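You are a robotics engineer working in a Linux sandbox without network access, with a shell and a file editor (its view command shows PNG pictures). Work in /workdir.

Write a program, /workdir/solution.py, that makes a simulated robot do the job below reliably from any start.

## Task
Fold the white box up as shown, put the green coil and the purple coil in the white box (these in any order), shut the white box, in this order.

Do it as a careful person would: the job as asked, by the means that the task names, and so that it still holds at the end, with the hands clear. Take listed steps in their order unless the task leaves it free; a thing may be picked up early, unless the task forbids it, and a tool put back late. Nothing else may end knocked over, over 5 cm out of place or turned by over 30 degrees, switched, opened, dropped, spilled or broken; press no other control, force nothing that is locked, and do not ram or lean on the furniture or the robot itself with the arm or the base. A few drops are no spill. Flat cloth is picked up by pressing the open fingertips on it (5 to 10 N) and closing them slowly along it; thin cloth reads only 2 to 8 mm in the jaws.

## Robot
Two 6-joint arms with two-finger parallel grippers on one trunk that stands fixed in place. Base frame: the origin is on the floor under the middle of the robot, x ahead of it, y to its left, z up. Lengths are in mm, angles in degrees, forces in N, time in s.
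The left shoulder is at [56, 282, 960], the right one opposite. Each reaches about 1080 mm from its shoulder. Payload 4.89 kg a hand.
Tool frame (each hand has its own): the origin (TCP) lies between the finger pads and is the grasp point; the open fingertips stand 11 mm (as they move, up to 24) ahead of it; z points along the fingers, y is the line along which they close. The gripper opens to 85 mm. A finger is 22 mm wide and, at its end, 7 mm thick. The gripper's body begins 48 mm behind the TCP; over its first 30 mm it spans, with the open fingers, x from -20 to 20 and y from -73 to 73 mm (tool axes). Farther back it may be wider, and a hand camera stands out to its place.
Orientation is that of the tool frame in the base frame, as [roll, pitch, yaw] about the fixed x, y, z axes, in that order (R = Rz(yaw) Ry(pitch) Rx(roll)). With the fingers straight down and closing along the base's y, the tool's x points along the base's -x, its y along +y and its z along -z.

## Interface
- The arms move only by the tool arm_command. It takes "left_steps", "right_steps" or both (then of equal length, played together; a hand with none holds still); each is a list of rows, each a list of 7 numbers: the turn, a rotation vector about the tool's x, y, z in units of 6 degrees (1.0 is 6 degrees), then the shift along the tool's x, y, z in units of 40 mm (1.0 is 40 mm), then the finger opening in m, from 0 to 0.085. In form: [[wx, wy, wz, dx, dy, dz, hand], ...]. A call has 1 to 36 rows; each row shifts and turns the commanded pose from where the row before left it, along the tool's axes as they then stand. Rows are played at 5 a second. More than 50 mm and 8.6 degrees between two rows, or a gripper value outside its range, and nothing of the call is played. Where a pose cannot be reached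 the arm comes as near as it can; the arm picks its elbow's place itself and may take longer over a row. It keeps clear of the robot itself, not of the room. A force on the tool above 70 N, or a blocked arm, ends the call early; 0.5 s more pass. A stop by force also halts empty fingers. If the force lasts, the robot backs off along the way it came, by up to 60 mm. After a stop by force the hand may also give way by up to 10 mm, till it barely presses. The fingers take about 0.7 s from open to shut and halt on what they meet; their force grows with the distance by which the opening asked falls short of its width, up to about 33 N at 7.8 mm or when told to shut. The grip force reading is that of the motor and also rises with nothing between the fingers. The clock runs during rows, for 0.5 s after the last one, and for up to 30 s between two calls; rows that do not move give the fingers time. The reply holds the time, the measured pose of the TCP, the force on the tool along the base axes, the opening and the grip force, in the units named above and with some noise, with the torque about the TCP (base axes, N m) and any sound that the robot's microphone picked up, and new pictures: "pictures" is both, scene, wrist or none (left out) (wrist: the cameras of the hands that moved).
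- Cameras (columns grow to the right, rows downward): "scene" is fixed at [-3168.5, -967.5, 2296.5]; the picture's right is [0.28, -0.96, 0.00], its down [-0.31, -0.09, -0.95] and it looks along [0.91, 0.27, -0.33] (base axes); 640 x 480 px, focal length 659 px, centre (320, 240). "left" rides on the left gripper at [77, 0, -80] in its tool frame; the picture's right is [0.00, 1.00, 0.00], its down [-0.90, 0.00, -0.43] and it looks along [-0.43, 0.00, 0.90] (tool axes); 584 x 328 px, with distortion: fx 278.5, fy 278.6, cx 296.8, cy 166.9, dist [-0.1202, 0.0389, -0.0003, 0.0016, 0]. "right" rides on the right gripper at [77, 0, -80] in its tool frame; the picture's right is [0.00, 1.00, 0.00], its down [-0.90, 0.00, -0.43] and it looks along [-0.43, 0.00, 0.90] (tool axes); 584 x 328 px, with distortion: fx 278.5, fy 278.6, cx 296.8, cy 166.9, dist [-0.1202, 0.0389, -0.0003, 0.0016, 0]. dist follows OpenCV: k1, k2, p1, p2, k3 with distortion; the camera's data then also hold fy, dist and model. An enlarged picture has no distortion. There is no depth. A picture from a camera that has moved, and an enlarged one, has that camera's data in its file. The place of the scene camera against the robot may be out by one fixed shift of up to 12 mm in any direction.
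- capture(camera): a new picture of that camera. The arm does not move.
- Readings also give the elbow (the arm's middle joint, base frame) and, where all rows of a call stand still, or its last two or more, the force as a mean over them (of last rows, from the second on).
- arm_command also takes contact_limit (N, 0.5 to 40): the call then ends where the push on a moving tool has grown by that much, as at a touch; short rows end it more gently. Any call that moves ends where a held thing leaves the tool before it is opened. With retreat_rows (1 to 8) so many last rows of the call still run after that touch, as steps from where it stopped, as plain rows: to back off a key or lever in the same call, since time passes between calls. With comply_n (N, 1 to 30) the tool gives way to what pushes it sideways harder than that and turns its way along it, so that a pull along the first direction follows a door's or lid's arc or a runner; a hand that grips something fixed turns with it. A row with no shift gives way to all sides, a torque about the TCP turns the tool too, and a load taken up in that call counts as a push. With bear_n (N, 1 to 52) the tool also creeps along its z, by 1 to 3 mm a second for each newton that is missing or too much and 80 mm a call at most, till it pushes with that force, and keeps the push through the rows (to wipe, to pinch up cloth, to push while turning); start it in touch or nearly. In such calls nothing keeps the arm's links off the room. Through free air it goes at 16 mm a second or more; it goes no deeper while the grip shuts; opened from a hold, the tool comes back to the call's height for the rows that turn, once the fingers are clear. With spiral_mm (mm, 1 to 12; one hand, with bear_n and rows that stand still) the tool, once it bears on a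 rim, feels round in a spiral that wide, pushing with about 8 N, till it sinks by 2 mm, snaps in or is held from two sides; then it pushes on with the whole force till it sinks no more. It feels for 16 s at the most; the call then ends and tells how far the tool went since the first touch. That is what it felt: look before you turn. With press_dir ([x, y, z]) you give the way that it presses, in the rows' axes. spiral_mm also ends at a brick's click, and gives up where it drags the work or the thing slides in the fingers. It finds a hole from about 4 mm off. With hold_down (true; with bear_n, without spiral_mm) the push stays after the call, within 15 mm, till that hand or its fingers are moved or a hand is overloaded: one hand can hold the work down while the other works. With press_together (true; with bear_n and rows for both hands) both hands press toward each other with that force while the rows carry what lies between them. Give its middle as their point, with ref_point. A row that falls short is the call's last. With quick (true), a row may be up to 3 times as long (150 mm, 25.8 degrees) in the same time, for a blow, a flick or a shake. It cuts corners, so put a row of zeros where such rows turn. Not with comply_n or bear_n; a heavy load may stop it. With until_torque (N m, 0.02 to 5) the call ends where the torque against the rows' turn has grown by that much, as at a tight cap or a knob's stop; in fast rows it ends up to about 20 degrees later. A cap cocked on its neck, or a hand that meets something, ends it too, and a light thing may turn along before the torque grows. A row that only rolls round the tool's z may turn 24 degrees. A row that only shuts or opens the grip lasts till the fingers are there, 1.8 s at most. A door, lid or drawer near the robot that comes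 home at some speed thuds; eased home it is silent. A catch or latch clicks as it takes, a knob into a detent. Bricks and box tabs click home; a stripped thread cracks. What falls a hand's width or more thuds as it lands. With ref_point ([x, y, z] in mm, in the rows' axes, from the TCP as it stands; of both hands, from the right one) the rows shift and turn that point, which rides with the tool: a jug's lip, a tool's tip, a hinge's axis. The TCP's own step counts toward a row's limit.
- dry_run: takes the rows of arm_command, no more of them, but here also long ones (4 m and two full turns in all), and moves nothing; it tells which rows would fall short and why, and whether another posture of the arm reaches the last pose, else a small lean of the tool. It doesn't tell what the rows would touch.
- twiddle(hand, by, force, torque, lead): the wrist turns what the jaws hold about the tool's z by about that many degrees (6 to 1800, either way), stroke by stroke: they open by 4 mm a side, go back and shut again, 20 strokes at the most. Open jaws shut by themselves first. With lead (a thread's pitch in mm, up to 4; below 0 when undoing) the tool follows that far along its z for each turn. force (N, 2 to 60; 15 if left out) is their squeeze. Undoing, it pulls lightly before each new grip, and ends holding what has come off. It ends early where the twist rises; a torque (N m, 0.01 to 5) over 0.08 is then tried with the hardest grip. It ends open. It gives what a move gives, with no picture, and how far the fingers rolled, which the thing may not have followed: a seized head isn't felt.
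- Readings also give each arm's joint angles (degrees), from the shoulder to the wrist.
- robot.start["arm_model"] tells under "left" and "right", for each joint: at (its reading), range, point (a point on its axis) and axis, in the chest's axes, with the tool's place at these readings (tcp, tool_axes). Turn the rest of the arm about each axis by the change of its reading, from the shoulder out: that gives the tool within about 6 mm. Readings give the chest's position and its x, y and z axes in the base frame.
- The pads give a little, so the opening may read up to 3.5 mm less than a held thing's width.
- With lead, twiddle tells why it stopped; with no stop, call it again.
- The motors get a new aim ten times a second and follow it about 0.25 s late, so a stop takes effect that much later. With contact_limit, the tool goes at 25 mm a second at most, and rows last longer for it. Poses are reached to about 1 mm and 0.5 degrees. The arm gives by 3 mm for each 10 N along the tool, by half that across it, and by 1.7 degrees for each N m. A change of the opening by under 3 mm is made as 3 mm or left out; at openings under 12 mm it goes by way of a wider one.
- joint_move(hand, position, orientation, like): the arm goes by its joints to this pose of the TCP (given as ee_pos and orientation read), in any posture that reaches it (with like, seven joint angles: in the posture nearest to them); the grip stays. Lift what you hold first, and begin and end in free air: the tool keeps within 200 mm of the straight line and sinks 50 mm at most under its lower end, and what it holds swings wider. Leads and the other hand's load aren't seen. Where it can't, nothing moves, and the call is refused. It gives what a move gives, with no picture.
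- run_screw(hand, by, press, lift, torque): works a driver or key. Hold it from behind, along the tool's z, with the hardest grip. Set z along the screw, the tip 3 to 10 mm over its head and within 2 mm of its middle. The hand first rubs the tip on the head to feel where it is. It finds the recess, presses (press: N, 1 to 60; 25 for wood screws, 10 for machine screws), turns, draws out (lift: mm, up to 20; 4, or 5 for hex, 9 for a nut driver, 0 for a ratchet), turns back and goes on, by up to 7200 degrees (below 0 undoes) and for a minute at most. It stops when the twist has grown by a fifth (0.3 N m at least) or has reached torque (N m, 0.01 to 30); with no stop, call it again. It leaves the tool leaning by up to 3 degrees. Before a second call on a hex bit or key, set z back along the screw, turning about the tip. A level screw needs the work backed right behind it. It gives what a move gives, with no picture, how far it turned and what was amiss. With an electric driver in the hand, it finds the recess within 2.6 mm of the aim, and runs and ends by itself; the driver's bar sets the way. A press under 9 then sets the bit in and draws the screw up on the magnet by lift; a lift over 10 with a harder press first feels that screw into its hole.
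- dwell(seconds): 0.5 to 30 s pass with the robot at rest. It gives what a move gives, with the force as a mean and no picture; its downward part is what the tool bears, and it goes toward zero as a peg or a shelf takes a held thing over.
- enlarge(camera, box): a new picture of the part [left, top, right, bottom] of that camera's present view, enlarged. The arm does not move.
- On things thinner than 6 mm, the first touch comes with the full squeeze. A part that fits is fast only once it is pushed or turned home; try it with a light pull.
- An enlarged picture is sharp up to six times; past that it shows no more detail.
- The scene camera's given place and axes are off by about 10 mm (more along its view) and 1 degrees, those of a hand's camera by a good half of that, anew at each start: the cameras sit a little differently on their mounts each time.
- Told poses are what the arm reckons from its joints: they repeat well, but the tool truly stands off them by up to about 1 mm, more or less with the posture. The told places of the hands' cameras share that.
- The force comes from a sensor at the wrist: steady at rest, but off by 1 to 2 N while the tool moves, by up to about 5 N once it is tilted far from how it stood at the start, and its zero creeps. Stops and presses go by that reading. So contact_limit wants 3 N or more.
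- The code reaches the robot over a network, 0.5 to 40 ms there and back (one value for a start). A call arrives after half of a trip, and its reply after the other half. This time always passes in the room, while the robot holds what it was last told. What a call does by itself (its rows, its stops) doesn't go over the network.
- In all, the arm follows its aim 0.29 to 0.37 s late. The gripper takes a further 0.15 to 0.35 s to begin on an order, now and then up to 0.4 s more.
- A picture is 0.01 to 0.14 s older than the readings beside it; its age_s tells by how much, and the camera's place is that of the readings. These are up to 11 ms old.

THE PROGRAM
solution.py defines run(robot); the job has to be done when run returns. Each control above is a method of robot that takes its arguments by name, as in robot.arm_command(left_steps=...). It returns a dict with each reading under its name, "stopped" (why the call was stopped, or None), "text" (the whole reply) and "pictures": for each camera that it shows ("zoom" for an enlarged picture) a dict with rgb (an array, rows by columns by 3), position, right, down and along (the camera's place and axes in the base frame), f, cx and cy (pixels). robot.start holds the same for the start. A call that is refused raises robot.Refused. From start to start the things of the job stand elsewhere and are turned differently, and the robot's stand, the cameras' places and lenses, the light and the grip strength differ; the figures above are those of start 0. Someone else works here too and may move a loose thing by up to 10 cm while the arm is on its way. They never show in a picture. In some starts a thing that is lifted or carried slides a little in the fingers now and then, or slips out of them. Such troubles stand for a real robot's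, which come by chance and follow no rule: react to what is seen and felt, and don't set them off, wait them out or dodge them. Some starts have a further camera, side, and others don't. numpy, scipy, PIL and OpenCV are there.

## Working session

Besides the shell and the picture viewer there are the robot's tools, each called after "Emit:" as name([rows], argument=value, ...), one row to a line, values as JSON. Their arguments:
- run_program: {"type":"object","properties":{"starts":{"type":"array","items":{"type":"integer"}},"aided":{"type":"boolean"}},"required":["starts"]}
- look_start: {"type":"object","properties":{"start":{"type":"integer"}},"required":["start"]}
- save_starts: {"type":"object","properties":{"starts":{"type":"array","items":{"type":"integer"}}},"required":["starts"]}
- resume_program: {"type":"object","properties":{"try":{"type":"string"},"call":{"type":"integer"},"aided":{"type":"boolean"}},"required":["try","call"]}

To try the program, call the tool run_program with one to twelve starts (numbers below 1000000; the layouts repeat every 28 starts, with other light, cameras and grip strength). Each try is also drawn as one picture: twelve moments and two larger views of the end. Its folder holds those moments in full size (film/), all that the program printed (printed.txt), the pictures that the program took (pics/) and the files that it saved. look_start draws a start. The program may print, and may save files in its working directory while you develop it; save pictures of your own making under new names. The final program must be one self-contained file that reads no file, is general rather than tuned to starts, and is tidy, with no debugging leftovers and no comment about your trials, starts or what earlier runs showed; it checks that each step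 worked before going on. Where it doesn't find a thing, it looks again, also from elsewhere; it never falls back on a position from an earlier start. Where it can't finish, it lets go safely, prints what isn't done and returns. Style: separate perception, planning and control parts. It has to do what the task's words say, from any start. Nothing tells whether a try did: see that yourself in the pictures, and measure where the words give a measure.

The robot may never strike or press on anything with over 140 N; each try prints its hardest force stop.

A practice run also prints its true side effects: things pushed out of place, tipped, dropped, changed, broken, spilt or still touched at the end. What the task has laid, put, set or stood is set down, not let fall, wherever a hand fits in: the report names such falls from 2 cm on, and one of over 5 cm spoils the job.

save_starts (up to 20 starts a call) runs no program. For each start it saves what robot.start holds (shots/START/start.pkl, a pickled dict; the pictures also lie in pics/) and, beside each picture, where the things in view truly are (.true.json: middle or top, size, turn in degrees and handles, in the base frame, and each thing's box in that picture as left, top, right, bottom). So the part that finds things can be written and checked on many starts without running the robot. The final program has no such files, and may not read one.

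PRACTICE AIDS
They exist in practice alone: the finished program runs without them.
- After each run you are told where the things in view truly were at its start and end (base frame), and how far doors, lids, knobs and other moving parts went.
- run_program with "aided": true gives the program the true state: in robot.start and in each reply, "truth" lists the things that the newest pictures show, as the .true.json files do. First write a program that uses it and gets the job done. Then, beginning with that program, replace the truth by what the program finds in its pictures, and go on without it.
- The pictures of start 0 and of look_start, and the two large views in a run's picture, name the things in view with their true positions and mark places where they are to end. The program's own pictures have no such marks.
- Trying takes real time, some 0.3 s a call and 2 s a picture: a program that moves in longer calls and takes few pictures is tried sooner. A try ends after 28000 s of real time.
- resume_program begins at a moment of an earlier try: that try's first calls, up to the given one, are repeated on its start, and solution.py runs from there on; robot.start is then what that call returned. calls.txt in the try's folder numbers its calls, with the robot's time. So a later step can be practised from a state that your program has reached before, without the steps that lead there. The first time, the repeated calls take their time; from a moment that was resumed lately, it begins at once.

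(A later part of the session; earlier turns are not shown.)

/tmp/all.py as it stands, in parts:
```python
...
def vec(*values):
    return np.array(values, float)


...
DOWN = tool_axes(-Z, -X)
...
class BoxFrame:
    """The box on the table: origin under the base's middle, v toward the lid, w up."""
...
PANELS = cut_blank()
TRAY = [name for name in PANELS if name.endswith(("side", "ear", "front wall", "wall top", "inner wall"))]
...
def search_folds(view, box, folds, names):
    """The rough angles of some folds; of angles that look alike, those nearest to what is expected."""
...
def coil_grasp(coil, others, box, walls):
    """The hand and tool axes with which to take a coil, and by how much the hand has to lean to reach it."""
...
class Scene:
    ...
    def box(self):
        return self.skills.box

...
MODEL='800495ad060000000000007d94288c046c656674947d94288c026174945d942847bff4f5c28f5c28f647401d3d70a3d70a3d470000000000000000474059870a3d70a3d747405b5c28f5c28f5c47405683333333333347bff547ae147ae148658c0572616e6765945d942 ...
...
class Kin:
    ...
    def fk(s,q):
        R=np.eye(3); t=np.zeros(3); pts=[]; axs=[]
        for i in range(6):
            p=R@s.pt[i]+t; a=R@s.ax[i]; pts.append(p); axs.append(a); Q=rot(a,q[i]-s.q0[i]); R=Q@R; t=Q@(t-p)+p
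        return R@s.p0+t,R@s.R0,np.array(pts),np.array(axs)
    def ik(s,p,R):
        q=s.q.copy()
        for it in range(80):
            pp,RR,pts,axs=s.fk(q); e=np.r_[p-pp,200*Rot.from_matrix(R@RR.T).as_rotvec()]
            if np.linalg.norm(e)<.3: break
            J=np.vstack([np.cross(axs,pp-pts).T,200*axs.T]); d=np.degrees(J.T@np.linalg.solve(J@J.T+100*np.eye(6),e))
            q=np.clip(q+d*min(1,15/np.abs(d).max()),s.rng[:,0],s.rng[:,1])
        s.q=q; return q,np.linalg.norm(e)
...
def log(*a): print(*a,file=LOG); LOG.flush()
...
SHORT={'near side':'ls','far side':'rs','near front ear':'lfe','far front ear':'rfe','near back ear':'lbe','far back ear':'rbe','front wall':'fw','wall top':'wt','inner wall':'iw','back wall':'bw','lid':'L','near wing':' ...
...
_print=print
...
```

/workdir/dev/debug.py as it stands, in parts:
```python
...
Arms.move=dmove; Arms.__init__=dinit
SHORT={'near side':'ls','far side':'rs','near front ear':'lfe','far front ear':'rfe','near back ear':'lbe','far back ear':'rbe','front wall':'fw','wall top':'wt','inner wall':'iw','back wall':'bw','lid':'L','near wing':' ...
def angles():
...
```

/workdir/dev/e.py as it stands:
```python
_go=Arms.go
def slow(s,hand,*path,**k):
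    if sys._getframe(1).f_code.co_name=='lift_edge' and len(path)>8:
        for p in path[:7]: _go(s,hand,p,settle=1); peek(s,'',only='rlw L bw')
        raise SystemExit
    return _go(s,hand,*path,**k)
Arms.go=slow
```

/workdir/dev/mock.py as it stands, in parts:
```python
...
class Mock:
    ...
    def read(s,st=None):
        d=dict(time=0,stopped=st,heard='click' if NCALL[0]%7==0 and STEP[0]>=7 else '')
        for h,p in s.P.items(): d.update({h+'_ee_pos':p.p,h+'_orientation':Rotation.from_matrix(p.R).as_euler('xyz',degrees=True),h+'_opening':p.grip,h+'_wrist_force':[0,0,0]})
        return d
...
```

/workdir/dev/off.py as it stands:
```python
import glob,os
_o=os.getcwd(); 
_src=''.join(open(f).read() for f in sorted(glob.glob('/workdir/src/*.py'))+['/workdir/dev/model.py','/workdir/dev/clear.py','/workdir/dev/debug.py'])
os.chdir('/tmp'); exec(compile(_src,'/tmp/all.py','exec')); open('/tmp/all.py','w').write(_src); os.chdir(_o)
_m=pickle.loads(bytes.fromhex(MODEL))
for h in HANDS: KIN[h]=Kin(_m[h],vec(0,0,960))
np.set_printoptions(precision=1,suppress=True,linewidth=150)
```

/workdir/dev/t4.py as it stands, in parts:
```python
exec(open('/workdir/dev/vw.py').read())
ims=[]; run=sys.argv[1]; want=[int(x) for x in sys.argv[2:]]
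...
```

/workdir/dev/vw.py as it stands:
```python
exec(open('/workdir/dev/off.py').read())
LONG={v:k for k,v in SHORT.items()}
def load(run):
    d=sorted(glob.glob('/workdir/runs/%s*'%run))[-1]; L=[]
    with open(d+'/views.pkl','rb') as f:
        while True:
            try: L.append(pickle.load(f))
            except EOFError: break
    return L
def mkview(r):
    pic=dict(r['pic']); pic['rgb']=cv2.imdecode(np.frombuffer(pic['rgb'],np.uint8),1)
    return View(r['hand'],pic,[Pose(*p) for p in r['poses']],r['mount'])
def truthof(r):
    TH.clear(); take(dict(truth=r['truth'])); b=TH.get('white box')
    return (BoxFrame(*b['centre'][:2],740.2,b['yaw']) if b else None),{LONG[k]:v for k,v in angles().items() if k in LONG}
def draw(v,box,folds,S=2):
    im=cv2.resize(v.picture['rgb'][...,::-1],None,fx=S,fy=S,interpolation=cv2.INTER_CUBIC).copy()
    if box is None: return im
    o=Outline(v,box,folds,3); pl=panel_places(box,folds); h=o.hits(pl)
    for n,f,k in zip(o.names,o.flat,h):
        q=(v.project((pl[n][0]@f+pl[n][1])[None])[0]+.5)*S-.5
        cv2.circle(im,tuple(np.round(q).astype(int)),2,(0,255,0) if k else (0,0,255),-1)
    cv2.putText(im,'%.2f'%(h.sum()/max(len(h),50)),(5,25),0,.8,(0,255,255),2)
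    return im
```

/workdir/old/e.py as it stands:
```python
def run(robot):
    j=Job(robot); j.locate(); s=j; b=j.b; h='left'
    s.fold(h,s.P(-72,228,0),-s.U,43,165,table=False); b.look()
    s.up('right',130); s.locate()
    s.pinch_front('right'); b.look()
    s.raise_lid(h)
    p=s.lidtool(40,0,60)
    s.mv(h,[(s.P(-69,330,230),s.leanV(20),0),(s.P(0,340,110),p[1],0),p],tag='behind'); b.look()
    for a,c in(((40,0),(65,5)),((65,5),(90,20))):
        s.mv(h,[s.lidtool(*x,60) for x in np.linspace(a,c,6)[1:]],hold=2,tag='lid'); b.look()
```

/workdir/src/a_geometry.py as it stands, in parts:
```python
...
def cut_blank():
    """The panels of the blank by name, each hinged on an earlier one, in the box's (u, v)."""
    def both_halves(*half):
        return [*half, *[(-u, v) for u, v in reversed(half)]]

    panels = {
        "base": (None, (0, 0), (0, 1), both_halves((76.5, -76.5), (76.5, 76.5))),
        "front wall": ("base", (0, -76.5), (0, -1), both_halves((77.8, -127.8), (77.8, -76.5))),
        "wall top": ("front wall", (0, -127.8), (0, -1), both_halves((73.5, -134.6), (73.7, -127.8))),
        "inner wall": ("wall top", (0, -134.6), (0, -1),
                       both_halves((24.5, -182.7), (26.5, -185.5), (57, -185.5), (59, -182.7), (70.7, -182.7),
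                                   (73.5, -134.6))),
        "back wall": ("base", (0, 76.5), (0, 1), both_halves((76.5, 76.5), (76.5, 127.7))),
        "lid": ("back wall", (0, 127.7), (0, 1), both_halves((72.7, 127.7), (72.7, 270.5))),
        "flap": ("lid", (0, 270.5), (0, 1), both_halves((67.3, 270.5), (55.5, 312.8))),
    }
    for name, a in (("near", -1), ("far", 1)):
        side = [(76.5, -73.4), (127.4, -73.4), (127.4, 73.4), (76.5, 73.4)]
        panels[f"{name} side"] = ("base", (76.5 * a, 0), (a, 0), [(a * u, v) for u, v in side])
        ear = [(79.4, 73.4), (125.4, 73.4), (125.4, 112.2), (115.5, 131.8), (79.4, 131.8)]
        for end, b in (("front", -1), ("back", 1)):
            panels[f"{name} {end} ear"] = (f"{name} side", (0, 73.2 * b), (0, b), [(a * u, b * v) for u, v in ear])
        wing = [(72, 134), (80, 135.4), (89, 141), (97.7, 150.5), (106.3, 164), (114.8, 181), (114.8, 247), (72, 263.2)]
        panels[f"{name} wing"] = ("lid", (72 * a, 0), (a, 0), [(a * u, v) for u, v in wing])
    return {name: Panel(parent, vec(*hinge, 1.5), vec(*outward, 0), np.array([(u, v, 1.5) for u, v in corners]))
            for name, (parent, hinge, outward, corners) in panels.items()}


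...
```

```bash
cd /workdir && grep -h "lift_edge:754" runs/055*/log.txt | awk '{print $4,$7}' | tr '\n' ' '; echo; sed -n 23,282p runs/055_start1/log.txt | grep -E "SEE|PRINT|drag:71[5-6]|!!" | cut -c1-130
```

```text
L F[14.1,4.9,8.1] L F[-12.1,2.7,7.2] R F[0.8,-6.2,3.5] L F[-1.1,14.6,9.1] L F[13.5,3.2,6.6] L F[-10.2,3.6,4.9] L F[0.4,-0.4,0.1] L F[9.9,0.7,3.7] L F[-9.4,1.3,4.8] R F[-3.3,-13.5,10.2] L F[0.8,5.7,2.9] L F[0.6,-0.8,-0.5] L F[14.1,1.7,7.8] L F[-8.2,0.8,3.7] R F[0.0,-6.8,4.1] L F[-2.7,13.8,9.6] L F[12.2,1.2,6.3] L F[-10.6,2.7,4.9] L F[14.4,3.0,7.2] L F[-8.1,2.6,3.3] R F[-0.4,-12.7,8.8] L F[-2.5,15.2,10.5] L F[0.4,0.5,0.0] L F[13.5,2.0,6.9] L F[-9.2,4.8,4.9] R F[1.3,-6.2,3.8] L F[-1.9,16.6,10.7] L F[14.4,2.8,7.8] L F[-10.4,3.3,5.1] L F[13.1,1.6,6.7] L F[-9.6,0.7,3.3] R F[-3.3,-14.0,10.4] L F[-0.8,5.0,1.9] L F[-1.1,0.0,-0.6] 
drag:715 #30 t=68 L p[645.5,150.2,765.7] e[2.5,0.2,0.1] F[5.6,2.8,13.2] o0.0 | oF[0.8,0.2,-0.1]  
drag:716 #31 t=69 L p[643.3,149.7,852.7] e[-2.2,-0.5,-5.8] F[0.7,0.2,-0.2] o0.0 | oF[0.7,0.3,-0.2]  
drag:716 #32 t=70 L p[643.3,149.5,858.9] e[0.0,-0.2,0.4] F[1.0,0.1,-0.4] o0.0 | oF[0.8,0.3,-0.1]  
  SEE [658.6,205.6,738.5] y-179.1 err [-1.4,-1.4,-2.5] -0.1 sup1.00 
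drag:715 #43 t=105 R p[818.1,89.4,765.1] e[1.1,-2.5,-0.1] F[-3.7,-10.0,21.3] o0.0 | oF[0.4,1.6,6.7]  
drag:716 #44 t=106 R p[816.7,91.8,846.6] e[-1.4,2.4,-11.9] F[0.1,0.0,0.0] o0.0 | oF[-1.2,1.6,6.8]  
drag:716 #45 t=107 R p[816.8,91.4,859.3] e[0.1,-0.4,0.8] F[0.4,0.3,-0.3] o0.0 | oF[-0.8,1.5,6.8]  
   !! gap 124 miss 177 wall 0 park:673 right [816.8,91.4,859.3] [816.8,91.4,968.5]
   !! gap 132 miss 161 wall 0 park:673 right [815.9,90.6,876.8] [815.9,90.6,968.5]
  SEE [652.6,218.3,738.5] y-142.3 err [-1.4,-0.7,-2.5] -0.3 sup1.00 
drag:715 #56 t=135 L p[645.6,152.0,765.7] e[2.6,2.0,-0.1] F[5.3,4.2,14.3] o0.0 | oF[0.6,0.2,0.1]  
drag:716 #57 t=136 L p[642.9,151.3,851.8] e[-2.7,-0.7,-6.7] F[0.7,-0.1,-0.2] o0.0 | oF[0.6,0.3,0.1]  
drag:716 #58 t=137 L p[643.1,151.0,858.0] e[0.2,-0.3,-0.5] F[0.1,0.6,-0.6] o0.0 | oF[0.6,0.1,-0.1]  
  SEE [621.4,195.3,738.5] y-142.5 err [-0.6,-0.7,-2.5] 0.5 sup1.00 
drag:715 #69 t=170 R p[810.2,89.2,764.9] e[0.7,-2.7,-0.4] F[-4.2,-9.7,20.6] o0.0 | oF[0.5,1.7,6.8]  
drag:716 #70 t=171 R p[810.3,91.8,846.8] e[0.1,2.6,-11.7] F[0.1,0.1,-0.1] o0.0 | oF[-1.5,1.7,6.9]  
drag:716 #71 t=172 R p[809.8,92.0,857.8] e[-0.5,0.2,-0.7] F[0.7,0.1,-0.1] o0.0 | oF[-0.5,1.3,6.5]  
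   !! gap 123 miss 147 wall 0 park:673 right [809.8,92.0,857.8] [809.8,92.0,968.5]
   !! gap 150 miss 128 wall 0 park:673 right [808.5,90.3,903.5] [808.5,90.3,968.5]
  SEE [622.3,196.6,738.5] y-125.6 err [-0.7,-0.4,-2.5] 0.4 sup1.00 
drag:715 #82 t=200 L p[646.2,151.3,765.9] e[3.2,1.3,0.3] F[5.0,4.7,14.4] o0.0 | oF[0.2,-0.2,-0.1]  
drag:716 #83 t=201 L p[643.6,150.7,852.4] e[-2.6,-0.6,-6.1] F[0.3,0.2,-0.4] o0.0 | oF[0.3,-0.2,-0.1]  
drag:716 #84 t=202 L p[643.8,150.7,858.4] e[0.2,0.0,-0.1] F[0.2,0.0,-0.4] o0.0 | oF[0.3,-0.1,-0.2]  
  SEE [608.7,183.0,738.5] y-126.0 err [-1.3,-1.0,-2.5] -0.0 sup1.00 
drag:715 #95 t=233 R p[807.5,86.8,765.2] e[0.7,-3.1,0.1] F[-4.2,-10.0,21.2] o0.0 | oF[0.4,0.9,6.8]  
drag:716 #96 t=235 R p[807.0,89.0,846.6] e[-0.5,2.2,-11.9] F[0.4,-0.1,-0.2] o0.0 | oF[-0.7,-1.5,6.7]  
drag:716 #97 t=236 R p[806.7,89.2,858.9] e[-0.3,0.2,0.4] F[0.1,0.1,-0.2] o0.0 | oF[-0.6,-1.3,7.6]  
   !! gap 125 miss 119 wall 0 park:673 right [806.7,89.2,858.9] [806.7,89.2,968.5]
   !! gap 165 miss 102 wall 0 park:673 right [805.2,88.1,922.4] [805.2,88.1,968.5]
  SEE [611.0,184.3,738.5] y-118.5 err [-1.0,-0.7,-1.5] 0.5 sup0.99 
drag:715 #112 t=279 R p[813.3,93.9,765.2] e[0.7,-2.9,0.2] F[-6.1,-9.4,21.3] o0.0 | oF[2.0,0.9,7.1]  
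drag:716 #113 t=280 R p[813.1,95.9,845.9] e[-0.2,2.0,-12.6] F[0.4,-0.2,-0.2] o0.0 | oF[1.0,-0.4,6.7]  
drag:716 #114 t=281 R p[812.9,96.0,858.5] e[-0.2,0.1,-0.0] F[0.4,-0.2,-0.4] o0.0 | oF[1.4,-0.4,6.3]  
   !! gap 124 miss 172 wall 0 park:673 right [812.9,96.0,858.5] [812.9,96.0,968.5]
   !! gap 141 miss 152 wall 0 park:673 right [810.8,94.3,886.2] [810.8,94.3,968.5]
  SEE [612.3,183.9,738.5] y-115.5 err [-0.7,-1.1,-1.5] 0.5 sup0.99 
drag:715 #130 t=334 L p[664.2,333.1,765.7] e[6.8,0.7,0.2] F[11.0,-0.1,21.2] o0.0 | oF[-1.7,-1.5,6.9]  
drag:716 #131 t=336 L p[659.6,332.6,847.8] e[-4.6,-0.5,-10.7] F[0.8,0.3,-0.5] o0.0 | oF[-0.7,-1.4,6.3]  
drag:716 #132 t=336 L p[659.6,332.7,858.2] e[0.0,0.1,-0.3] F[0.5,-0.5,-0.3] o0.0 | oF[-1.3,-1.7,6.4]  
  SEE [583.9,154.3,738.5] y-47.2 err [-0.1,-0.7,-2.5] -0.2 sup1.00 
drag:715 #142 t=362 L p[643.1,151.2,765.8] e[0.1,1.2,0.0] F[-3.0,5.7,13.9] o0.0 | oF[0.5,-0.0,-0.1]  
drag:716 #143 t=364 L p[642.9,150.9,852.9] e[-0.2,-0.3,-5.6] F[-0.6,0.3,-0.2] o0.0 | oF[0.4,-0.4,-0.2]  
drag:716 #144 t=365 L p[643.1,150.4,858.2] e[0.2,-0.5,-0.3] F[0.8,0.4,0.1] o0.0 | oF[0.4,-0.3,0.0]  
  SEE [605.2,121.4,738.5] y-47.0 err [-0.8,-0.6,-2.5] 0.0 sup1.00 
drag:715 #155 t=398 L p[648.8,326.2,765.8] e[7.0,0.7,0.4] F[12.2,-1.2,22.9] o0.0 | oF[-1.2,0.2,6.8]  
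drag:716 #156 t=400 L p[643.5,326.3,846.3] e[-5.3,0.1,-12.2] F[0.4,-0.1,-0.1] o0.0 | oF[-1.4,0.5,7.9]  
drag:716 #157 t=400 L p[643.6,326.3,858.5] e[0.1,0.0,-0.0] F[-0.3,-0.4,-0.2] o0.0 | oF[-1.3,0.5,7.7]  
  SEE [603.0,118.5,738.5] y-21.4 err [-1.0,-0.5,-2.5] -0.4 sup1.00 
  PRINT Trying again: the box does not slide into place.
  SEE [603.2,118.5,738.5] y-21.4 err [-0.8,-0.5,-2.5] -0.4 sup1.00 
drag:715 #172 t=435 L p[642.7,150.7,766.0] e[-0.3,0.7,0.1] F[-5.2,3.4,14.2] o0.0 | oF[0.4,0.0,-0.1]  
drag:716 #173 t=437 L p[642.9,150.5,852.3] e[0.2,-0.2,-6.2] F[0.2,0.3,0.1] o0.0 | oF[0.1,0.0,0.1]  
drag:716 #174 t=438 L p[642.9,150.4,858.4] e[0.0,-0.1,-0.1] F[-0.4,0.2,-0.5] o0.0 | oF[0.1,0.1,0.4]  
  SEE [622.5,105.4,738.5] y-21.2 err [-0.5,-0.6,-2.5] -0.2 sup1.00 
drag:715 #186 t=470 L p[645.8,321.9,765.8] e[5.2,-0.1,0.1] F[10.6,-1.0,21.0] o0.0 | oF[-2.0,-0.8,6.8]  
drag:716 #187 t=472 L p[641.3,322.3,847.7] e[-4.5,0.4,-10.8] F[0.2,-0.6,-0.8] o0.0 | oF[-2.3,-1.1,7.7]  
drag:716 #188 t=473 L p[641.3,322.0,858.8] e[0.0,-0.3,0.3] F[0.6,0.2,-0.2] o0.0 | oF[-2.5,-1.2,8.0]  
  SEE [623.4,107.0,738.5] y-10.1 err [-0.6,-0.0,-2.5] -0.1 sup1.00 
drag:715 #202 t=513 L p[638.6,326.4,765.8] e[6.4,0.2,0.1] F[11.3,-1.4,22.2] o0.0 | oF[-1.9,-1.2,7.0]  
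drag:716 #203 t=514 L p[633.8,326.2,847.7] e[-4.8,-0.2,-10.8] F[0.9,-0.6,-0.3] o0.0 | oF[-1.3,-1.8,6.4]  
drag:716 #204 t=515 L p[634.0,326.3,858.7] e[0.2,0.1,0.2] F[0.3,0.0,-0.1] o0.0 | oF[-1.7,-1.8,6.5]  
  SEE [624.4,108.4,738.5] y-5.3 err [-0.6,-0.6,-2.5] -0.3 sup1.00 
drag:715 #219 t=556 L p[634.4,328.6,765.7] e[5.4,0.4,0.1] F[11.5,1.1,21.6] o0.0 | oF[-2.3,-1.9,6.9]  
drag:716 #220 t=558 L p[629.5,328.0,847.7] e[-4.9,-0.6,-10.8] F[0.3,0.3,0.0] o0.0 | oF[-1.1,-2.0,6.4]  
drag:716 #221 t=558 L p[629.8,328.3,858.8] e[0.3,0.3,0.3] F[0.4,-0.2,-0.5] o0.0 | oF[-1.4,-2.0,7.8]  
  SEE [625.9,108.4,738.5] y-2.6 err [-1.1,-0.6,-2.5] 0.4 sup1.00 
drag:715 #236 t=599 L p[633.9,328.3,765.8] e[5.8,-0.0,0.2] F[10.7,1.3,19.8] o0.0 | oF[-1.3,-1.4,7.0]  
drag:716 #237 t=600 L p[629.9,328.7,848.8] e[-4.0,0.4,-9.7] F[0.4,-0.4,-0.7] o0.0 | oF[-1.8,-1.9,6.9]  
drag:716 #238 t=601 L p[629.6,328.8,858.0] e[-0.3,0.1,-0.5] F[0.3,0.0,-0.5] o0.0 | oF[-1.8,-1.6,7.0]  
  SEE [626.0,108.4,738.5] y-2.0 err [-1.0,-0.6,-2.5] -0.0 sup1.00 
drag:715 #248 t=626 L p[642.6,150.2,765.8] e[-0.4,0.2,0.3] F[-4.7,2.0,14.0] o0.0 | oF[0.4,-0.1,-0.3]  
drag:716 #249 t=627 L p[643.0,150.0,853.4] e[0.4,-0.2,-5.1] F[0.2,-0.4,0.4] o0.0 | oF[0.5,-0.2,-0.3]  
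drag:716 #250 t=628 L p[643.1,150.0,858.4] e[0.1,0.0,-0.1] F[-0.3,-0.4,-0.6] o0.0 | oF[0.3,-0.2,-0.1]  
  SEE [639.2,100.6,738.5] y-1.9 err [-0.8,-0.4,-2.5] 0.1 sup1.00 
  SEE [639.3,100.6,738.5] y-2.0 err [-0.7,-0.4,-2.5] -0.0 sup1.00 
```

```bash
cd /workdir && for s in 0 9 11 12 25; do echo "--- $s"; awk '/== STEP 1 /,/== STEP 2 /' runs/055_start$s/log.txt | grep -E "SEE|PRINT|drag:715" | cut -c1-110; done
```

```text
--- 0
  SEE [750.0,218.3,740.5] y5.6 err [0.0,0.3,0.5] -0.4 sup1.00 
drag:715 #46 t=91 L p[645.3,151.3,766.9] e[2.3,1.3,0.1] F[3.1,4.8,13.4] o0.0 | oF[0.7,0.7,-0.0]  
  SEE [666.4,117.2,740.5] y7.1 err [0.4,0.2,-0.5] 0.1 sup1.00 
drag:715 #55 t=108 L p[645.1,151.1,766.9] e[2.1,1.1,0.1] F[3.9,3.1,12.4] o0.0 | oF[0.4,0.5,0.4]  
  SEE [652.0,101.9,740.5] y7.0 err [-0.0,-0.1,-0.5] -0.0 sup1.00 
drag:715 #69 t=141 R p[652.0,-18.0,767.5] e[6.1,0.5,0.1] F[10.8,-0.1,20.2] o0.0 | oF[-3.1,2.0,6.2]  
  SEE [646.9,101.6,740.5] y3.8 err [-0.1,0.6,-0.5] -0.2 sup0.99 
drag:715 #85 t=182 R p[649.4,-18.4,767.5] e[5.8,0.1,0.1] F[10.6,0.2,20.8] o0.0 | oF[-2.3,-0.2,6.9]  
  SEE [644.9,101.2,740.5] y2.3 err [-0.1,0.2,-0.5] 0.3 sup1.00 
  SEE [644.9,101.0,740.2] y2.3 err [-0.1,0.0,-0.8] 0.3 sup1.00 
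--- 9
  SEE [881.6,267.2,739.2] y-2.2 err [-0.4,-0.8,-0.8] -0.2 sup1.00 
  PRINT Trying again: the coil slipped out of the jaws.
  SEE [881.3,267.5,739.2] y-2.2 err [-0.7,-0.5,-0.8] -0.2 sup1.00 
  SEE [881.5,267.7,739.2] y-2.2 err [-0.5,-0.3,-0.8] -0.2 sup1.00 
drag:715 #84 t=162 L p[737.2,150.6,766.6] e[2.2,0.6,0.2] F[4.0,4.5,13.2] o0.0 | oF[-0.1,0.2,0.6]  
  SEE [754.4,122.0,739.2] y-3.6 err [-0.6,-0.0,-1.8] 0.4 sup1.00 
drag:715 #93 t=179 L p[737.6,151.6,766.4] e[2.6,1.6,-0.2] F[4.6,4.5,14.3] o0.0 | oF[-0.3,-0.5,1.3]  
  SEE [736.2,104.2,739.2] y-3.5 err [-0.8,0.2,-1.8] 0.5 sup1.00 
drag:715 #107 t=212 L p[744.6,324.5,766.1] e[5.3,0.4,-0.2] F[9.6,-1.2,19.3] o0.0 | oF[-0.5,0.9,7.0]  
  SEE [736.6,104.2,739.2] y-2.6 err [-0.4,-0.8,-1.8] 0.4 sup1.00 
drag:715 #124 t=255 L p[743.9,324.0,766.6] e[5.0,-0.2,0.3] F[9.4,-0.6,19.9] o0.0 | oF[-0.5,-0.2,7.5]  
  SEE [737.0,104.8,739.2] y-2.0 err [-0.0,-0.2,-1.8] -0.0 sup1.00 
  SEE [736.9,104.8,739.7] y-2.1 err [-0.1,-0.2,-1.3] -0.1 sup1.00 
--- 11
  SEE [758.3,161.2,740.2] y5.5 err [0.3,0.2,0.2] 0.5 sup1.00 
drag:715 #46 t=91 L p[645.6,151.1,766.7] e[2.6,1.1,0.0] F[4.4,3.3,13.5] o0.0 | oF[-0.4,-0.3,-0.3]  
  SEE [667.2,110.0,740.2] y6.5 err [0.2,-0.0,-0.8] 0.5 sup1.00 
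drag:715 #55 t=108 L p[645.6,151.5,766.7] e[2.6,1.5,0.0] F[5.3,2.9,13.9] o0.0 | oF[-0.2,0.3,-0.2]  
  SEE [652.4,102.5,740.2] y6.5 err [0.4,0.5,-0.8] 0.5 sup1.00 
drag:715 #68 t=140 R p[652.9,-17.4,766.8] e[6.1,0.4,0.1] F[11.2,-0.3,21.4] o0.0 | oF[-4.4,0.9,7.8]  
  SEE [648.2,101.4,740.2] y3.4 err [0.2,0.4,-0.8] 0.4 sup1.00 
drag:715 #85 t=183 R p[651.5,-18.5,766.6] e[6.2,0.2,-0.1] F[10.6,-1.7,20.8] o0.0 | oF[-4.3,1.9,7.0]  
  SEE [647.3,101.9,740.2] y2.3 err [0.3,0.9,-0.8] 0.3 sup1.00 
  SEE [647.4,102.0,739.8] y2.3 err [0.4,1.0,-1.2] 0.3 sup1.00 
--- 12
  SEE [825.0,112.2,740.5] y-14.4 err [0.0,1.2,0.5] -0.4 sup1.00 
drag:715 #47 t=94 L p[738.1,150.3,766.8] e[3.1,0.3,0.0] F[6.1,0.9,14.1] o0.0 | oF[0.2,0.1,0.1]  
  SEE [738.5,102.6,740.5] y-13.8 err [0.5,0.6,-0.5] 0.2 sup1.00 
drag:715 #61 t=128 L p[756.4,320.7,766.7] e[5.9,-0.5,-0.1] F[11.5,-0.1,22.0] o0.0 | oF[-3.6,-0.1,6.9]  
  SEE [739.4,103.2,740.5] y-7.5 err [0.4,0.2,-0.5] 0.5 sup1.00 
drag:715 #77 t=171 L p[752.0,323.1,767.0] e[6.1,0.3,0.1] F[10.8,-0.1,20.5] o0.0 | oF[-2.8,-0.8,7.3]  
  SEE [740.8,103.5,740.5] y-4.6 err [0.8,0.5,-0.5] 0.4 sup1.00 
drag:715 #93 t=214 L p[749.3,323.4,766.8] e[4.6,0.1,0.0] F[10.9,-0.8,20.5] o0.0 | oF[-2.7,-0.0,7.0]  
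  SEE [741.4,104.3,740.5] y-2.8 err [0.4,0.3,-0.5] 0.2 sup1.00 
drag:715 #109 t=256 L p[749.8,323.0,766.9] e[5.9,-1.2,0.1] F[9.2,-3.7,20.1] o0.0 | oF[-2.0,0.9,6.8]  
  SEE [741.7,104.4,740.5] y-2.5 err [0.7,0.4,-0.5] 0.5 sup1.00 
drag:715 #121 t=284 L p[738.1,151.1,767.0] e[3.1,1.1,0.1] F[5.2,3.5,13.5] o0.0 | oF[0.2,0.3,0.0]  
  SEE [736.2,100.8,740.5] y-2.5 err [0.2,0.8,-0.5] 0.5 sup1.00 
  SEE [736.6,100.9,740.3] y-2.3 err [0.6,0.9,-0.7] 0.7 sup1.00 
--- 25
  SEE [831.2,209.3,739.8] y41.8 err [0.2,0.3,-0.2] -0.2 sup1.00 
  SEE [830.9,209.1,739.8] y41.7 err [-0.1,0.1,-0.2] -0.3 sup1.00 
drag:715 #63 t=129 L p[694.3,150.2,766.4] e[2.3,0.2,-0.1] F[4.8,4.0,13.2] o0.0 | oF[0.1,0.3,-0.1]  
  SEE [743.5,127.6,739.8] y43.6 err [0.5,0.6,-1.2] -0.4 sup1.00 
drag:715 #72 t=146 L p[694.5,151.1,766.5] e[2.5,1.1,0.0] F[4.0,4.4,13.0] o0.0 | oF[0.5,0.2,0.2]  
  SEE [731.2,117.2,739.8] y43.9 err [0.2,0.2,-1.2] -0.1 sup1.00 
drag:715 #86 t=184 R p[703.5,-16.6,767.0] e[7.0,0.2,0.1] F[11.6,-0.6,21.8] o0.0 | oF[-1.9,0.8,7.3]  
  SEE [692.1,99.1,739.8] y16.6 err [0.1,0.1,-1.2] -0.4 sup1.00 
drag:715 #102 t=228 R p[683.8,-22.8,766.9] e[6.0,0.2,0.0] F[10.6,-0.2,20.7] o0.0 | oF[-3.0,-0.2,6.7]  
  SEE [677.1,95.5,739.8] y6.5 err [0.1,0.5,-0.2] 0.5 sup1.00 
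drag:715 #114 t=256 L p[691.1,149.1,766.4] e[-0.9,-0.9,0.0] F[-5.4,-1.2,12.5] o0.0 | oF[0.3,0.4,-0.0]  
  SEE [695.4,99.8,739.8] y6.5 err [0.4,0.8,-1.2] 0.5 sup1.00 
drag:715 #128 t=289 R p[695.6,-20.5,766.7] e[5.9,0.1,-0.1] F[10.4,-1.4,20.5] o0.0 | oF[-1.0,1.7,6.6]  
  SEE [691.2,99.2,739.8] y3.3 err [0.2,0.2,-1.2] 0.3 sup1.00 
drag:715 #144 t=332 R p[693.1,-20.7,766.8] e[4.9,0.1,0.1] F[10.4,1.5,21.0] o0.0 | oF[-1.0,-1.1,7.2]  
  SEE [689.4,98.9,739.8] y2.2 err [0.4,0.9,-1.2] 0.2 sup1.00 
  SEE [689.5,98.7,740.0] y2.3 err [0.5,0.7,-1.0] 0.3 sup0.99 
```

```bash
cd /workdir && : > dev/e.py && cat > dev/t6.py <<'E'
# replay the looks that measured folds: python3 dev/t6.py RUN...
exec(open('/workdir/dev/vw.py').read())
import multiprocessing as mp
EXP={'ls':88,'rs':88,'fw':46,'iw':22,'lf':73,'llw':97,'rlw':97,'bw':41,'L':0}
def job(a):
    run,i,names=a; L=load(run); f={}; box=None
    for r in L[:i+1]:
        prev=dict(f); b,g=truthof(r); f.update(g); box=b or box
    if f.get('wall top',0)>75: f.update({n:90 for n in TRAY if 'front ear' in n})
    known=dict(f); loose=set(LONG[n] for n in names)
    for n in names:
        known[LONG[n]]=EXP.get(n,84)
        if n in('ls','rs'):
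            for e in('front','back'):
                k=LONG[n].replace('side',e+' ear')
                if f.get(k,0)<5: known[k]=EARS; loose.add(k)
    loose=[n for n in PANELS if n in loose]; v=mkview(L[i]); box=BoxFrame(*(box.origin+(3,-2,0)),box.yaw+1.5)
    s=_fit([v],box,known,loose); s=_fit([v],s.box,search_folds(v,s.box,known,loose),loose)
    return '%s %d sup%.2f '%(run,i,s.support)+' '.join('%s%.0f/%.0f%s'%(SHORT[n],s.folds[n],f.get(n,-99),'*'*int(abs(s.folds[n]-f.get(n,0))>8)) for n in loose)
EARS=-20; J=[]
for run in sys.argv[1:]:
    L=load(run); ns=[r['n'] for r in L]; n=0
    for line in open(sorted(glob.glob('/workdir/runs/%s*'%run))[-1]+'/log.txt') if 0 else open('/workdir/runs/%s/log.txt'%run):
        m=re.search(r' #(\d+) ',line)
        if m: n=int(m.group(1))
        if 'SEE' in line:
            names=re.findall(r' ([a-zA-Z]+)-?\d+/',line)
            if names and n+1 in ns: J.append((run,ns.index(n+1),names))
seen=set(); J=[j for j in J if (j[0],tuple(j[2])) not in seen and not seen.add((j[0],tuple(j[2])))]
_load=load
def load(run):
    L=[]
    with open('/workdir/runs/%s/views.pkl'%run,'rb') as f:
        while True:
            try: L.append(pickle.load(f))
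            except EOFError: return L
with mp.Pool(4) as p:
    for s in p.imap(job,J): _print(s)
E
sed -i "s#d=sorted(glob.glob('/workdir/runs/%s\*'%run))\[-1\]#d=sorted(glob.glob('/workdir/runs/%s*'%run))[0]#" dev/vw.py; nproc; time OMP_NUM_THREADS=1 python3 dev/t6.py 055_start0 055_start1 055_start9 055_start11 055_start12 055_start25
```

```text
2
055_start0 28 sup0.98 rs87/86 rfe-11/-13 rbe55/-13*
055_start0 30 sup0.99 ls89/88 lfe-18/-19 lbe-20/-19
055_start0 32 sup1.00 ls82/81 lfe-19/-19 lbe47/50 rs70/70 rfe-11/-11 rbe80/80
055_start0 36 sup0.92 ls72/71 lfe85/76* rs79/78 rfe123/86*
055_start0 37 sup0.95 fw47/48 iw20/19
055_start0 40 sup0.94 lf71/70
055_start0 41 sup0.93 rlw94/93
055_start0 42 sup0.79 llw94/93
055_start0 45 sup0.91 bw-0/-0
055_start0 64 sup0.54 bw40/-0* L74/49*
055_start1 38 sup0.94 rs53/4* rfe-17/0* rbe-3/0
055_start1 41 sup0.99 ls89/87 lfe25/-15* lbe-15/-15
055_start1 43 sup1.00 ls71/70 lfe-16/-15 lbe80/82 rs83/82 rfe30/-13* rbe81/83
055_start1 45 sup0.95 ls80/79 lfe84/82 rs83/81 rfe84/84
055_start1 46 sup0.96 fw46/47 iw21/17
055_start1 49 sup0.83 lf72/71
055_start1 50 sup0.92 rlw48/5*
055_start9 35 sup0.99 rs87/86 rfe24/-13* rbe100/-13*
055_start9 37 sup0.82 ls100/87* lfe-19/-13 lbe-20/-13
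055_start9 39 sup0.95 ls71/70 lfe45/-13* lbe76/79 rs83/82 rfe20/-13* rbe90/84
055_start9 41 sup0.96 ls82/81 lfe84/83 rs82/81 rfe84/83
055_start9 42 sup0.97 fw46/47 iw19/17
055_start9 45 sup0.95 lf71/71
055_start9 46 sup0.97 rlw46/6*
055_start11 28 sup0.98 rs88/87 rfe23/-13* rbe55/-13*
055_start11 30 sup0.99 ls89/87 lfe20/-15* lbe-16/-15
055_start11 32 sup0.98 ls81/80 lfe51/-15* lbe49/50 rs82/82 rfe69/-13* rbe83/84
055_start11 36 sup0.97 ls82/82 lfe84/85 rs82/81 rfe84/82
055_start11 37 sup0.95 fw46/47 iw19/17
055_start11 40 sup0.92 lf71/70
055_start11 41 sup0.91 rlw95/94
055_start11 42 sup0.71 llw95/94
055_start11 45 sup0.91 bw18/18
055_start11 54 sup0.89 bw15/16 L34/33
055_start12 30 sup1.00 rs105/86* rfe-20/-12 rbe-20/-12
055_start12 32 sup0.97 ls88/87 lfe-20/-13 lbe47/-13*
055_start12 34 sup0.97 ls72/71 lfe45/-13* lbe73/74 rs70/70 rfe-10/-11 rbe80/79
055_start12 36 sup0.91 ls71/70 lfe-2/77* rs79/79 rfe80/86
055_start12 39 sup0.94 ls73/72 lfe80/88
055_start12 40 sup0.87 fw48/48 iw18/17
055_start12 43 sup0.86 lf71/70
055_start12 44 sup0.91 rlw47/0*
055_start25 34 sup0.97 rs87/86 rfe24/-12* rbe55/-12*
055_start25 36 sup0.98 ls89/87 lfe22/-16* lbe-17/-16
055_start25 38 sup1.00 ls71/70 lfe-16/-16 lbe76/78 rs82/81 rfe29/-12* rbe84/84
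055_start25 40 sup0.94 ls83/82 lfe84/82 rs81/80 rfe80/84
055_start25 41 sup0.92 fw47/47 iw18/17
055_start25 44 sup0.91 lf71/70
055_start25 45 sup0.96 rlw95/94
055_start25 46 sup0.74 llw94/93
055_start25 49 sup0.96 bw22/22
055_start25 56 sup0.82 bw10/22* L50/31*
real	0m41.992s
user	1m21.353s
sys	0m0.399s
```

```bash
cd /workdir && sed -n 354,412p runs/055_start0/log.txt | grep -vE "^park" | cut -c1-150; echo; awk '/== STEP 1 /,/== STEP 2 /' runs/055_start9/log.txt | grep -vE "^park" | head -32 | cut -c1-150
```

```text
== STEP 12 put the coils in the box call 351
hover_over:1038 #353 t=835 R p[670.0,-183.9,870.9] e[0.7,0.1,0.7] F[0.5,-0.2,0.1] o85.0 | oF[0.1,-0.4,-0.5]  
hover_over:1038 #354 t=836 R p[669.9,-184.4,868.8] e[0.6,-0.4,0.4] F[1.2,-0.2,-0.1] o85.0 | oF[0.2,-0.5,-0.6]  
  COIL green [668.5,-183.1,740.2] err [-1.5,0.9,-11.8]
sink_over:1046 #356 t=837 R p[669.2,-183.3,823.4] e[0.7,-0.2,-0.0] F[-0.2,0.2,0.9] o85.0 | oF[0.0,-0.6,-0.4]  
sink_over:1047 #357 t=840 R p[669.3,-183.1,763.6] e[0.8,-0.0,0.2] F[1.0,-0.2,0.9] o85.0 | oF[0.0,-0.7,-0.5]  
  COIL green [666.9,-182.8,740.2] err [-3.1,1.2,-11.8]
carry_coil:1052 #359 t=842 R p[669.3,-183.1,763.9] e[0.8,-0.0,0.5] F[0.9,-0.1,1.1] o54.3 | oF[-0.1,-0.7,-0.4]  
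carry_coil:1056 #360 t=844 R p[669.2,-183.2,830.1] e[0.7,-0.1,0.7] F[0.7,-0.2,-0.2] o54.3 | oF[0.0,-0.7,-0.2]  
carry_coil:1058 #361 t=847 R p[707.8,97.7,830.1] e[1.3,-0.5,0.7] F[0.5,0.1,0.5] o54.3 | oF[-0.2,-0.3,0.1]  
carry_coil:1060 #362 t=850 R p[708.2,98.2,767.4] e[0.0,0.0,0.0] F[1.6,-0.3,1.7] o54.3 | oF[0.0,-0.3,-0.1] row 14 (right hand): F changed by as much as
carry_coil:1065 #363 t=852 R p[708.1,98.2,767.3] e[-0.1,0.0,-0.1] F[1.5,-0.4,0.6] o69.9 | oF[-0.0,-0.3,0.1]  
carry_coil:1066 #364 t=854 R p[707.7,98.3,869.7] e[-0.4,0.1,-0.5] F[0.8,0.1,0.3] o69.9 | oF[0.2,-0.3,0.1]  
look:563 #367 t=863 L p[723.0,116.7,980.2] e[-0.7,0.2,-0.1] F[0.5,-0.7,-0.2] o85.0 | oF[0.8,-0.1,0.2]  
  SEE [674.5,96.6,740.2] y-3.2 err [-1.5,-0.4,-0.8] 0.8 sup0.68 bw37/-0
  COIL green [708.4,98.0,743.2] err [0.4,0.0,-11.8]
hover_over:1038 #370 t=872 R p[976.6,5.3,872.5] e[0.2,-0.7,1.7] F[-0.7,-1.1,0.6] o85.0 | oF[-0.4,-0.1,-0.3]  
hover_over:1038 #371 t=874 R p[976.6,5.3,870.5] e[0.2,-0.7,-0.3] F[0.1,-1.4,0.8] o85.0 | oF[-0.4,-0.1,-0.2]  
hover_over:1038 #372 t=874 R p[976.6,5.3,870.6] e[0.2,-0.7,-0.2] F[0.4,-1.4,1.0] o85.0 | oF[-0.4,-0.0,-0.2]  
  COIL purple [979.6,8.3,740.2] err [-0.4,-0.7,-11.8]
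sink_over:1046 #374 t=876 R p[975.4,5.9,825.6] e[0.5,-0.3,-0.2] F[-0.5,-1.6,-0.1] o85.0 | oF[-0.4,0.0,-0.2]  
sink_over:1047 #375 t=879 R p[975.4,6.0,765.9] e[0.5,-0.2,0.1] F[0.0,-1.9,1.0] o85.0 | oF[-0.3,-0.1,-0.3]  
  COIL purple [981.0,14.2,740.2] err [1.0,5.2,-11.8]
carry_coil:1052 #377 t=881 R p[975.3,6.0,766.1] e[0.4,-0.2,0.3] F[0.2,-1.7,0.9] o54.3 | oF[-0.4,-0.1,-0.2]  
carry_coil:1056 #378 t=882 R p[975.7,5.8,832.4] e[0.8,-0.4,0.6] F[-0.4,-1.0,0.0] o54.3 | oF[-0.6,0.2,-0.4]  
carry_coil:1058 #379 t=885 R p[874.2,-203.4,832.5] e[0.9,-1.2,0.7] F[-0.4,-1.0,0.2] o54.3 | oF[-0.1,-0.1,-0.2]  
carry_coil:1060 #380 t=887 R p[874.1,-202.9,806.0] e[0.0,0.0,0.0] F[-0.6,-1.2,-0.5] o54.3 | oF[-0.3,-0.1,-0.3] row 8 (right hand): the arm was blocked
  PRINT Trying again: the coil came down on something.
withdraw:690 #381 t=888 L p[539.7,448.9,999.6] e[0.0,-0.1,0.1] F[-0.1,-0.4,-0.3] o85.0 | oF[-0.9,-1.3,0.5]  
withdraw:688 #382 t=889 R p[874.5,-202.7,799.3] e[0.0,0.0,0.0] F[1.2,-1.0,-16.3] o54.3 | oF[-0.1,0.0,-0.1] row 4 (right hand): the arm was blocked; th
withdraw:690 #383 t=891 R p[877.5,-201.2,808.8] e[0.0,0.0,0.0] F[-0.5,-1.4,1.7] o72.4 | oF[-0.4,-0.3,0.1] row 1 (right hand): the arm was blocked; the
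  PRINT Trying again: the right hand was stopped: stopped in row 2 (right hand): the arm was blocked; the commanded pose is now the measured one.
withdraw:690 #385 t=894 L p[539.4,449.0,999.7] e[0.0,0.0,0.0] F[-0.1,-0.1,0.2] o85.0 | oF[-0.9,-1.5,1.1] row 4 (right hand): the arm was blocked; the 
withdraw:690 #386 t=896 R p[877.4,-201.2,810.7] e[-0.1,0.0,-0.1] F[-0.1,-1.8,0.3] o85.0 | oF[0.1,-0.2,0.2]  
look:563 #389 t=905 L p[724.4,136.8,980.3] e[-0.8,0.2,0.0] F[0.6,-0.1,0.0] o85.0 | oF[1.3,-0.0,0.3]  
   poor fit 0.60
   poor fit 0.60
   poor fit 0.60
look:563 #391 t=909 L p[725.3,137.0,1070.5] e[0.1,0.4,0.2] F[0.2,-0.4,0.3] o85.0 | oF[1.4,-0.2,0.3]  
  SEE [674.5,96.7,740.2] y-2.9 err [-1.5,-0.3,-0.8] 1.1 sup0.68 
drag:712 #393 t=912 L p[677.5,146.1,859.9] e[0.5,-0.5,-0.3] F[-0.6,-0.6,0.1] o0.0 | oF[0.5,-0.8,-1.0]  
drag:712 #394 t=916 L p[678.2,145.4,773.7] e[1.2,-1.2,0.0] F[0.3,0.6,0.1] o0.0 | oF[0.8,-0.7,-0.8]  
drag:713 #395 t=918 L p[678.6,145.5,766.7] e[1.6,-1.1,-7.0] F[-3.6,1.3,11.7] o0.0 | oF[0.5,-0.4,-0.5]  
drag:715 #396 t=920 L p[644.9,149.7,766.7] e[1.9,-0.3,0.0] F[4.3,-0.1,13.9] o0.0 | oF[0.5,-0.4,-0.3]  
drag:716 #397 t=922 L p[643.3,150.3,854.3] e[-1.6,0.6,-5.9] F[0.4,0.0,-0.8] o0.0 | oF[0.4,-0.2,-0.3]  
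drag:716 #398 t=923 L p[643.3,150.2,860.4] e[0.0,-0.1,0.2] F[-0.7,0.3,-1.1] o0.0 | oF[0.4,-0.5,-0.4]  
look:562 #399 t=924 L p[642.7,150.4,979.7] e[-0.6,0.2,-0.5] F[-0.4,-0.2,-0.4] o0.0 | oF[1.0,0.0,0.1]  
look:563 #400 t=926 L p[691.7,140.5,980.1] e[0.7,0.5,-0.2] F[0.2,-0.4,-0.5] o85.0 | oF[1.1,-0.1,0.4]  
   poor fit 0.59
   poor fit 0.59
   poor fit 0.59
look:563 #402 t=930 L p[691.0,139.4,1070.4] e[-0.0,-0.6,0.1] F[-0.3,-0.2,-0.4] o85.0 | oF[1.2,-0.1,0.3]  

== STEP 1 slide the blank into reach call 26
hover_over:1038 #27 t=53 R p[745.6,46.8,866.6] e[0.4,-0.3,-2.6] F[-0.6,-0.2,0.3] o85.0 | oF[0.1,0.1,-0.6]  
hover_over:1038 #28 t=55 R p[745.5,46.7,869.8] e[0.3,-0.4,0.6] F[-0.8,0.1,0.0] o85.0 | oF[-0.0,-0.1,-0.6]  
hover_over:1038 #29 t=56 R p[745.6,46.9,867.6] e[0.4,-0.2,0.2] F[-0.2,0.1,-0.7] o85.0 | oF[-0.1,-0.1,-0.3]  
  COIL purple [746.0,48.6,739.2] err [-1.0,-0.4,-12.8]
sink_over:1046 #31 t=57 R p[746.2,48.6,822.9] e[0.2,-0.0,0.5] F[-1.0,-0.2,0.3] o85.0 | oF[0.0,-0.3,-0.3]  
sink_over:1047 #32 t=60 R p[745.5,48.4,762.9] e[-0.5,-0.2,0.5] F[-1.0,0.1,0.8] o85.0 | oF[-0.2,-0.1,-0.6]  
  COIL purple [745.2,48.8,739.2] err [-1.8,-0.2,-12.8]
carry_coil:1052 #34 t=62 R p[745.6,48.4,763.1] e[-0.4,-0.2,0.7] F[-1.1,0.1,0.9] o54.4 | oF[-0.0,-0.0,-0.6]  
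carry_coil:1056 #35 t=63 R p[745.6,48.3,828.7] e[-0.4,-0.3,0.3] F[-0.7,0.4,-0.2] o54.4 | oF[0.2,0.2,-0.5]  
carry_coil:1058 #36 t=66 R p[746.0,-185.1,828.4] e[1.0,-0.1,-0.0] F[-0.6,0.0,0.1] o54.4 | oF[-0.3,-0.1,-0.6]  
carry_coil:1060 #37 t=69 R p[745.8,-184.9,763.0] e[0.0,0.0,0.0] F[-0.7,0.4,2.1] o54.4 | oF[0.2,0.0,-0.2] row 15 (right hand): F changed by as much as 
carry_coil:1065 #38 t=71 R p[745.8,-184.9,763.0] e[0.0,0.0,0.0] F[-0.4,-0.1,0.5] o69.9 | oF[0.1,0.1,-0.5]  
carry_coil:1066 #39 t=73 R p[745.6,-184.9,869.6] e[-0.2,0.0,0.4] F[-0.6,-0.6,0.1] o69.9 | oF[-0.1,0.0,-0.4]  
look:563 #42 t=80 L p[849.8,318.3,997.7] e[0.0,-0.2,-1.0] F[0.0,-0.2,-0.1] o85.0 | oF[-0.3,-0.1,1.0]  
  SEE [881.6,267.2,739.2] y-2.2 err [-0.4,-0.8,-0.8] -0.2 sup1.00 
hover_over:1038 #45 t=88 R p[852.1,-15.3,870.8] e[0.5,-0.1,1.6] F[-1.0,-0.2,0.9] o85.0 | oF[0.3,-0.5,-0.1]  
hover_over:1038 #46 t=89 R p[851.9,-15.4,869.2] e[0.3,-0.2,1.8] F[-1.5,0.2,1.4] o85.0 | oF[0.1,-0.2,-0.2]  
  COIL green [851.8,-14.6,739.2] err [-1.2,0.4,-12.8]
sink_over:1046 #48 t=90 R p[852.5,-14.4,824.0] e[0.7,0.2,1.6] F[-0.3,-0.1,0.6] o85.0 | oF[0.1,-0.2,0.0]  
sink_over:1047 #49 t=93 R p[852.2,-14.3,764.2] e[0.4,0.3,1.8] F[-0.8,-0.6,0.9] o85.0 | oF[0.1,0.0,0.0]  
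  COIL green [850.8,-14.5,739.2] err [-2.2,0.5,-12.8]
carry_coil:1052 #51 t=95 R p[852.7,-14.2,764.6] e[0.9,0.4,2.2] F[-0.4,-0.2,2.0] o54.4 | oF[0.1,-0.2,-0.0]  
carry_coil:1056 #52 t=97 R p[852.9,-14.6,830.5] e[1.1,-0.0,2.1] F[-0.4,0.4,-0.3] o54.4 | oF[0.0,-0.3,0.2]  
carry_coil:1058 #54 t=99 R p[864.5,-185.7,828.9] e[-0.5,-0.7,0.5] F[-0.4,0.5,0.2] o0.0 | oF[0.0,0.1,-0.5]  
  PRINT Trying again: the coil slipped out of the jaws.
withdraw:690 #55 t=101 L p[540.2,449.5,1000.4] e[0.1,-0.1,0.0] F[-0.3,-0.2,-0.4] o85.0 | oF[-0.3,0.5,0.0]  
look:563 #58 t=110 L p[849.6,318.0,999.0] e[-0.1,-0.4,0.3] F[-0.1,-0.4,0.2] o85.0 | oF[-0.3,0.3,0.6]  
  SEE [881.3,267.5,739.2] y-2.2 err [-0.7,-0.5,-0.8] -0.2 sup1.00 
hover_over:1038 #61 t=117 R p[849.3,-13.2,869.1] e[-1.5,1.3,-0.1] F[-1.1,-0.5,0.2] o85.0 | oF[0.0,0.1,-0.8]  
hover_over:1038 #62 t=119 R p[851.0,-14.8,868.8] e[0.2,-0.3,-0.4] F[-1.0,-0.3,0.9] o84.8 | oF[0.0,-0.1,-0.4]  
hover_over:1038 #63 t=120 R p[851.0,-14.7,867.0] e[0.2,-0.2,-0.4] F[-0.6,-0.4,0.8] o84.8 | oF[0.2,0.0,-0.6]  
```

```bash
cd /workdir && cat > dev/t5.py <<'E'
exec(open('/workdir/dev/off.py').read())
m=pickle.loads(bytes.fromhex(MODEL)); K=Kin(m['right'],vec(0,0,960))
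hand,R,lean=coil_grasp(vec(980,8,740),[],BoxFrame(674,96,740,0),True); _print(hand,lean)
for p in((975,6,766),(874,-203,806),(874,-203,766),(874,-100,766)):
    q,e=K.ik(vec(*p),R); _print(q.round(),K.fk(q)[2][1:].round().tolist())
for p in((874,-203,766),(874,-100,766),(670,-184,764),(700,-215,764)):
    q,e=K.ik(vec(*p),DOWN); _print(q.round(),K.fk(q)[2][1:].round().tolist())
E
python3 dev/t5.py; python3 -c "
import cv2,numpy as np,glob
ims=[cv2.imread(f) for f in ['/workdir/runs/055_start0/pics/007_right.png','/workdir/runs/055_start0/pics/388_scene.png'][:1]]+[cv2.imread(sorted(glob.glob('/workdir/runs/055_start0/pics/37*_right.png'))[0])]
a=cv2.imread('/workdir/runs/055_start0/pics/388_scene.png')[170:400,250:620]; a=cv2.resize(a,None,fx=3,fy=3,interpolation=cv2.INTER_CUBIC)
t=np.hstack(ims); cv2.imwrite('/workdir/pics/a.png',np.vstack([t[:,:1110],a]))"
```

```text
right 40
[ 16.  77.  39. 156.  84.  -7.] [[22.0, -287.0, 960.0], [456.0, -300.0, 1058.0], [795.0, -203.0, 888.0], [760.0, -81.0, 888.0], [892.0, -33.0, 875.0]]
[  1.  52.  86. 176.  75. -18.] [[56.0, -282.0, 960.0], [395.0, -404.0, 1222.0], [657.0, -398.0, 930.0], [654.0, -271.0, 930.0], [791.0, -242.0, 915.0]]
[  1.  56.  85. 179.  75. -18.] [[56.0, -282.0, 960.0], [413.0, -404.0, 1197.0], [657.0, -398.0, 890.0], [654.0, -271.0, 890.0], [791.0, -242.0, 875.0]]
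[ 10.  59.  78. 177.  80. -12.] [[36.0, -284.0, 960.0], [418.0, -350.0, 1178.0], [678.0, -304.0, 888.0], [656.0, -179.0, 888.0], [791.0, -139.0, 875.0]]
[  6.  61.  52. 114.  90.   6.] [[46.0, -283.0, 960.0], [430.0, -376.0, 1165.0], [787.0, -339.0, 1008.0], [774.0, -213.0, 1008.0], [874.0, -203.0, 908.0]]
[ 13.  67.  41. 108.  90.  13.] [[30.0, -285.0, 960.0], [440.0, -328.0, 1127.0], [804.0, -246.0, 1008.0], [776.0, -122.0, 1008.0], [874.0, -100.0, 908.0]]
[  9.  39.  97. 136.  90.   9.] [[38.0, -284.0, 960.0], [324.0, -370.0, 1289.0], [592.0, -326.0, 1006.0], [571.0, -200.0, 1006.0], [670.0, -184.0, 906.0]]
[  6.  41.  93. 134.  90.   6.] [[45.0, -283.0, 960.0], [336.0, -383.0, 1281.0], [614.0, -352.0, 1006.0], [601.0, -226.0, 1006.0], [700.0, -215.0, 906.0]]Traceback (most recent call last):
  File "<string>", line 3, in <module>
    ims=[cv2.imread(f) for f in ['/workdir/runs/055_start0/pics/007_right.png','/workdir/runs/055_start0/pics/388_scene.png'][:1]]+[cv2.imread(sorted(glob.glob('/workdir/runs/055_start0/pics/37*_right.png'))[0])]
                                                                                                                                               ~~~~~~~~~~~~~~~~~~~~~~~~~~~~~~~~~~~~~~~~~~~~~~~~~~~~~~~~~~~~~~~~^^^
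IndexError: list index out of range
```

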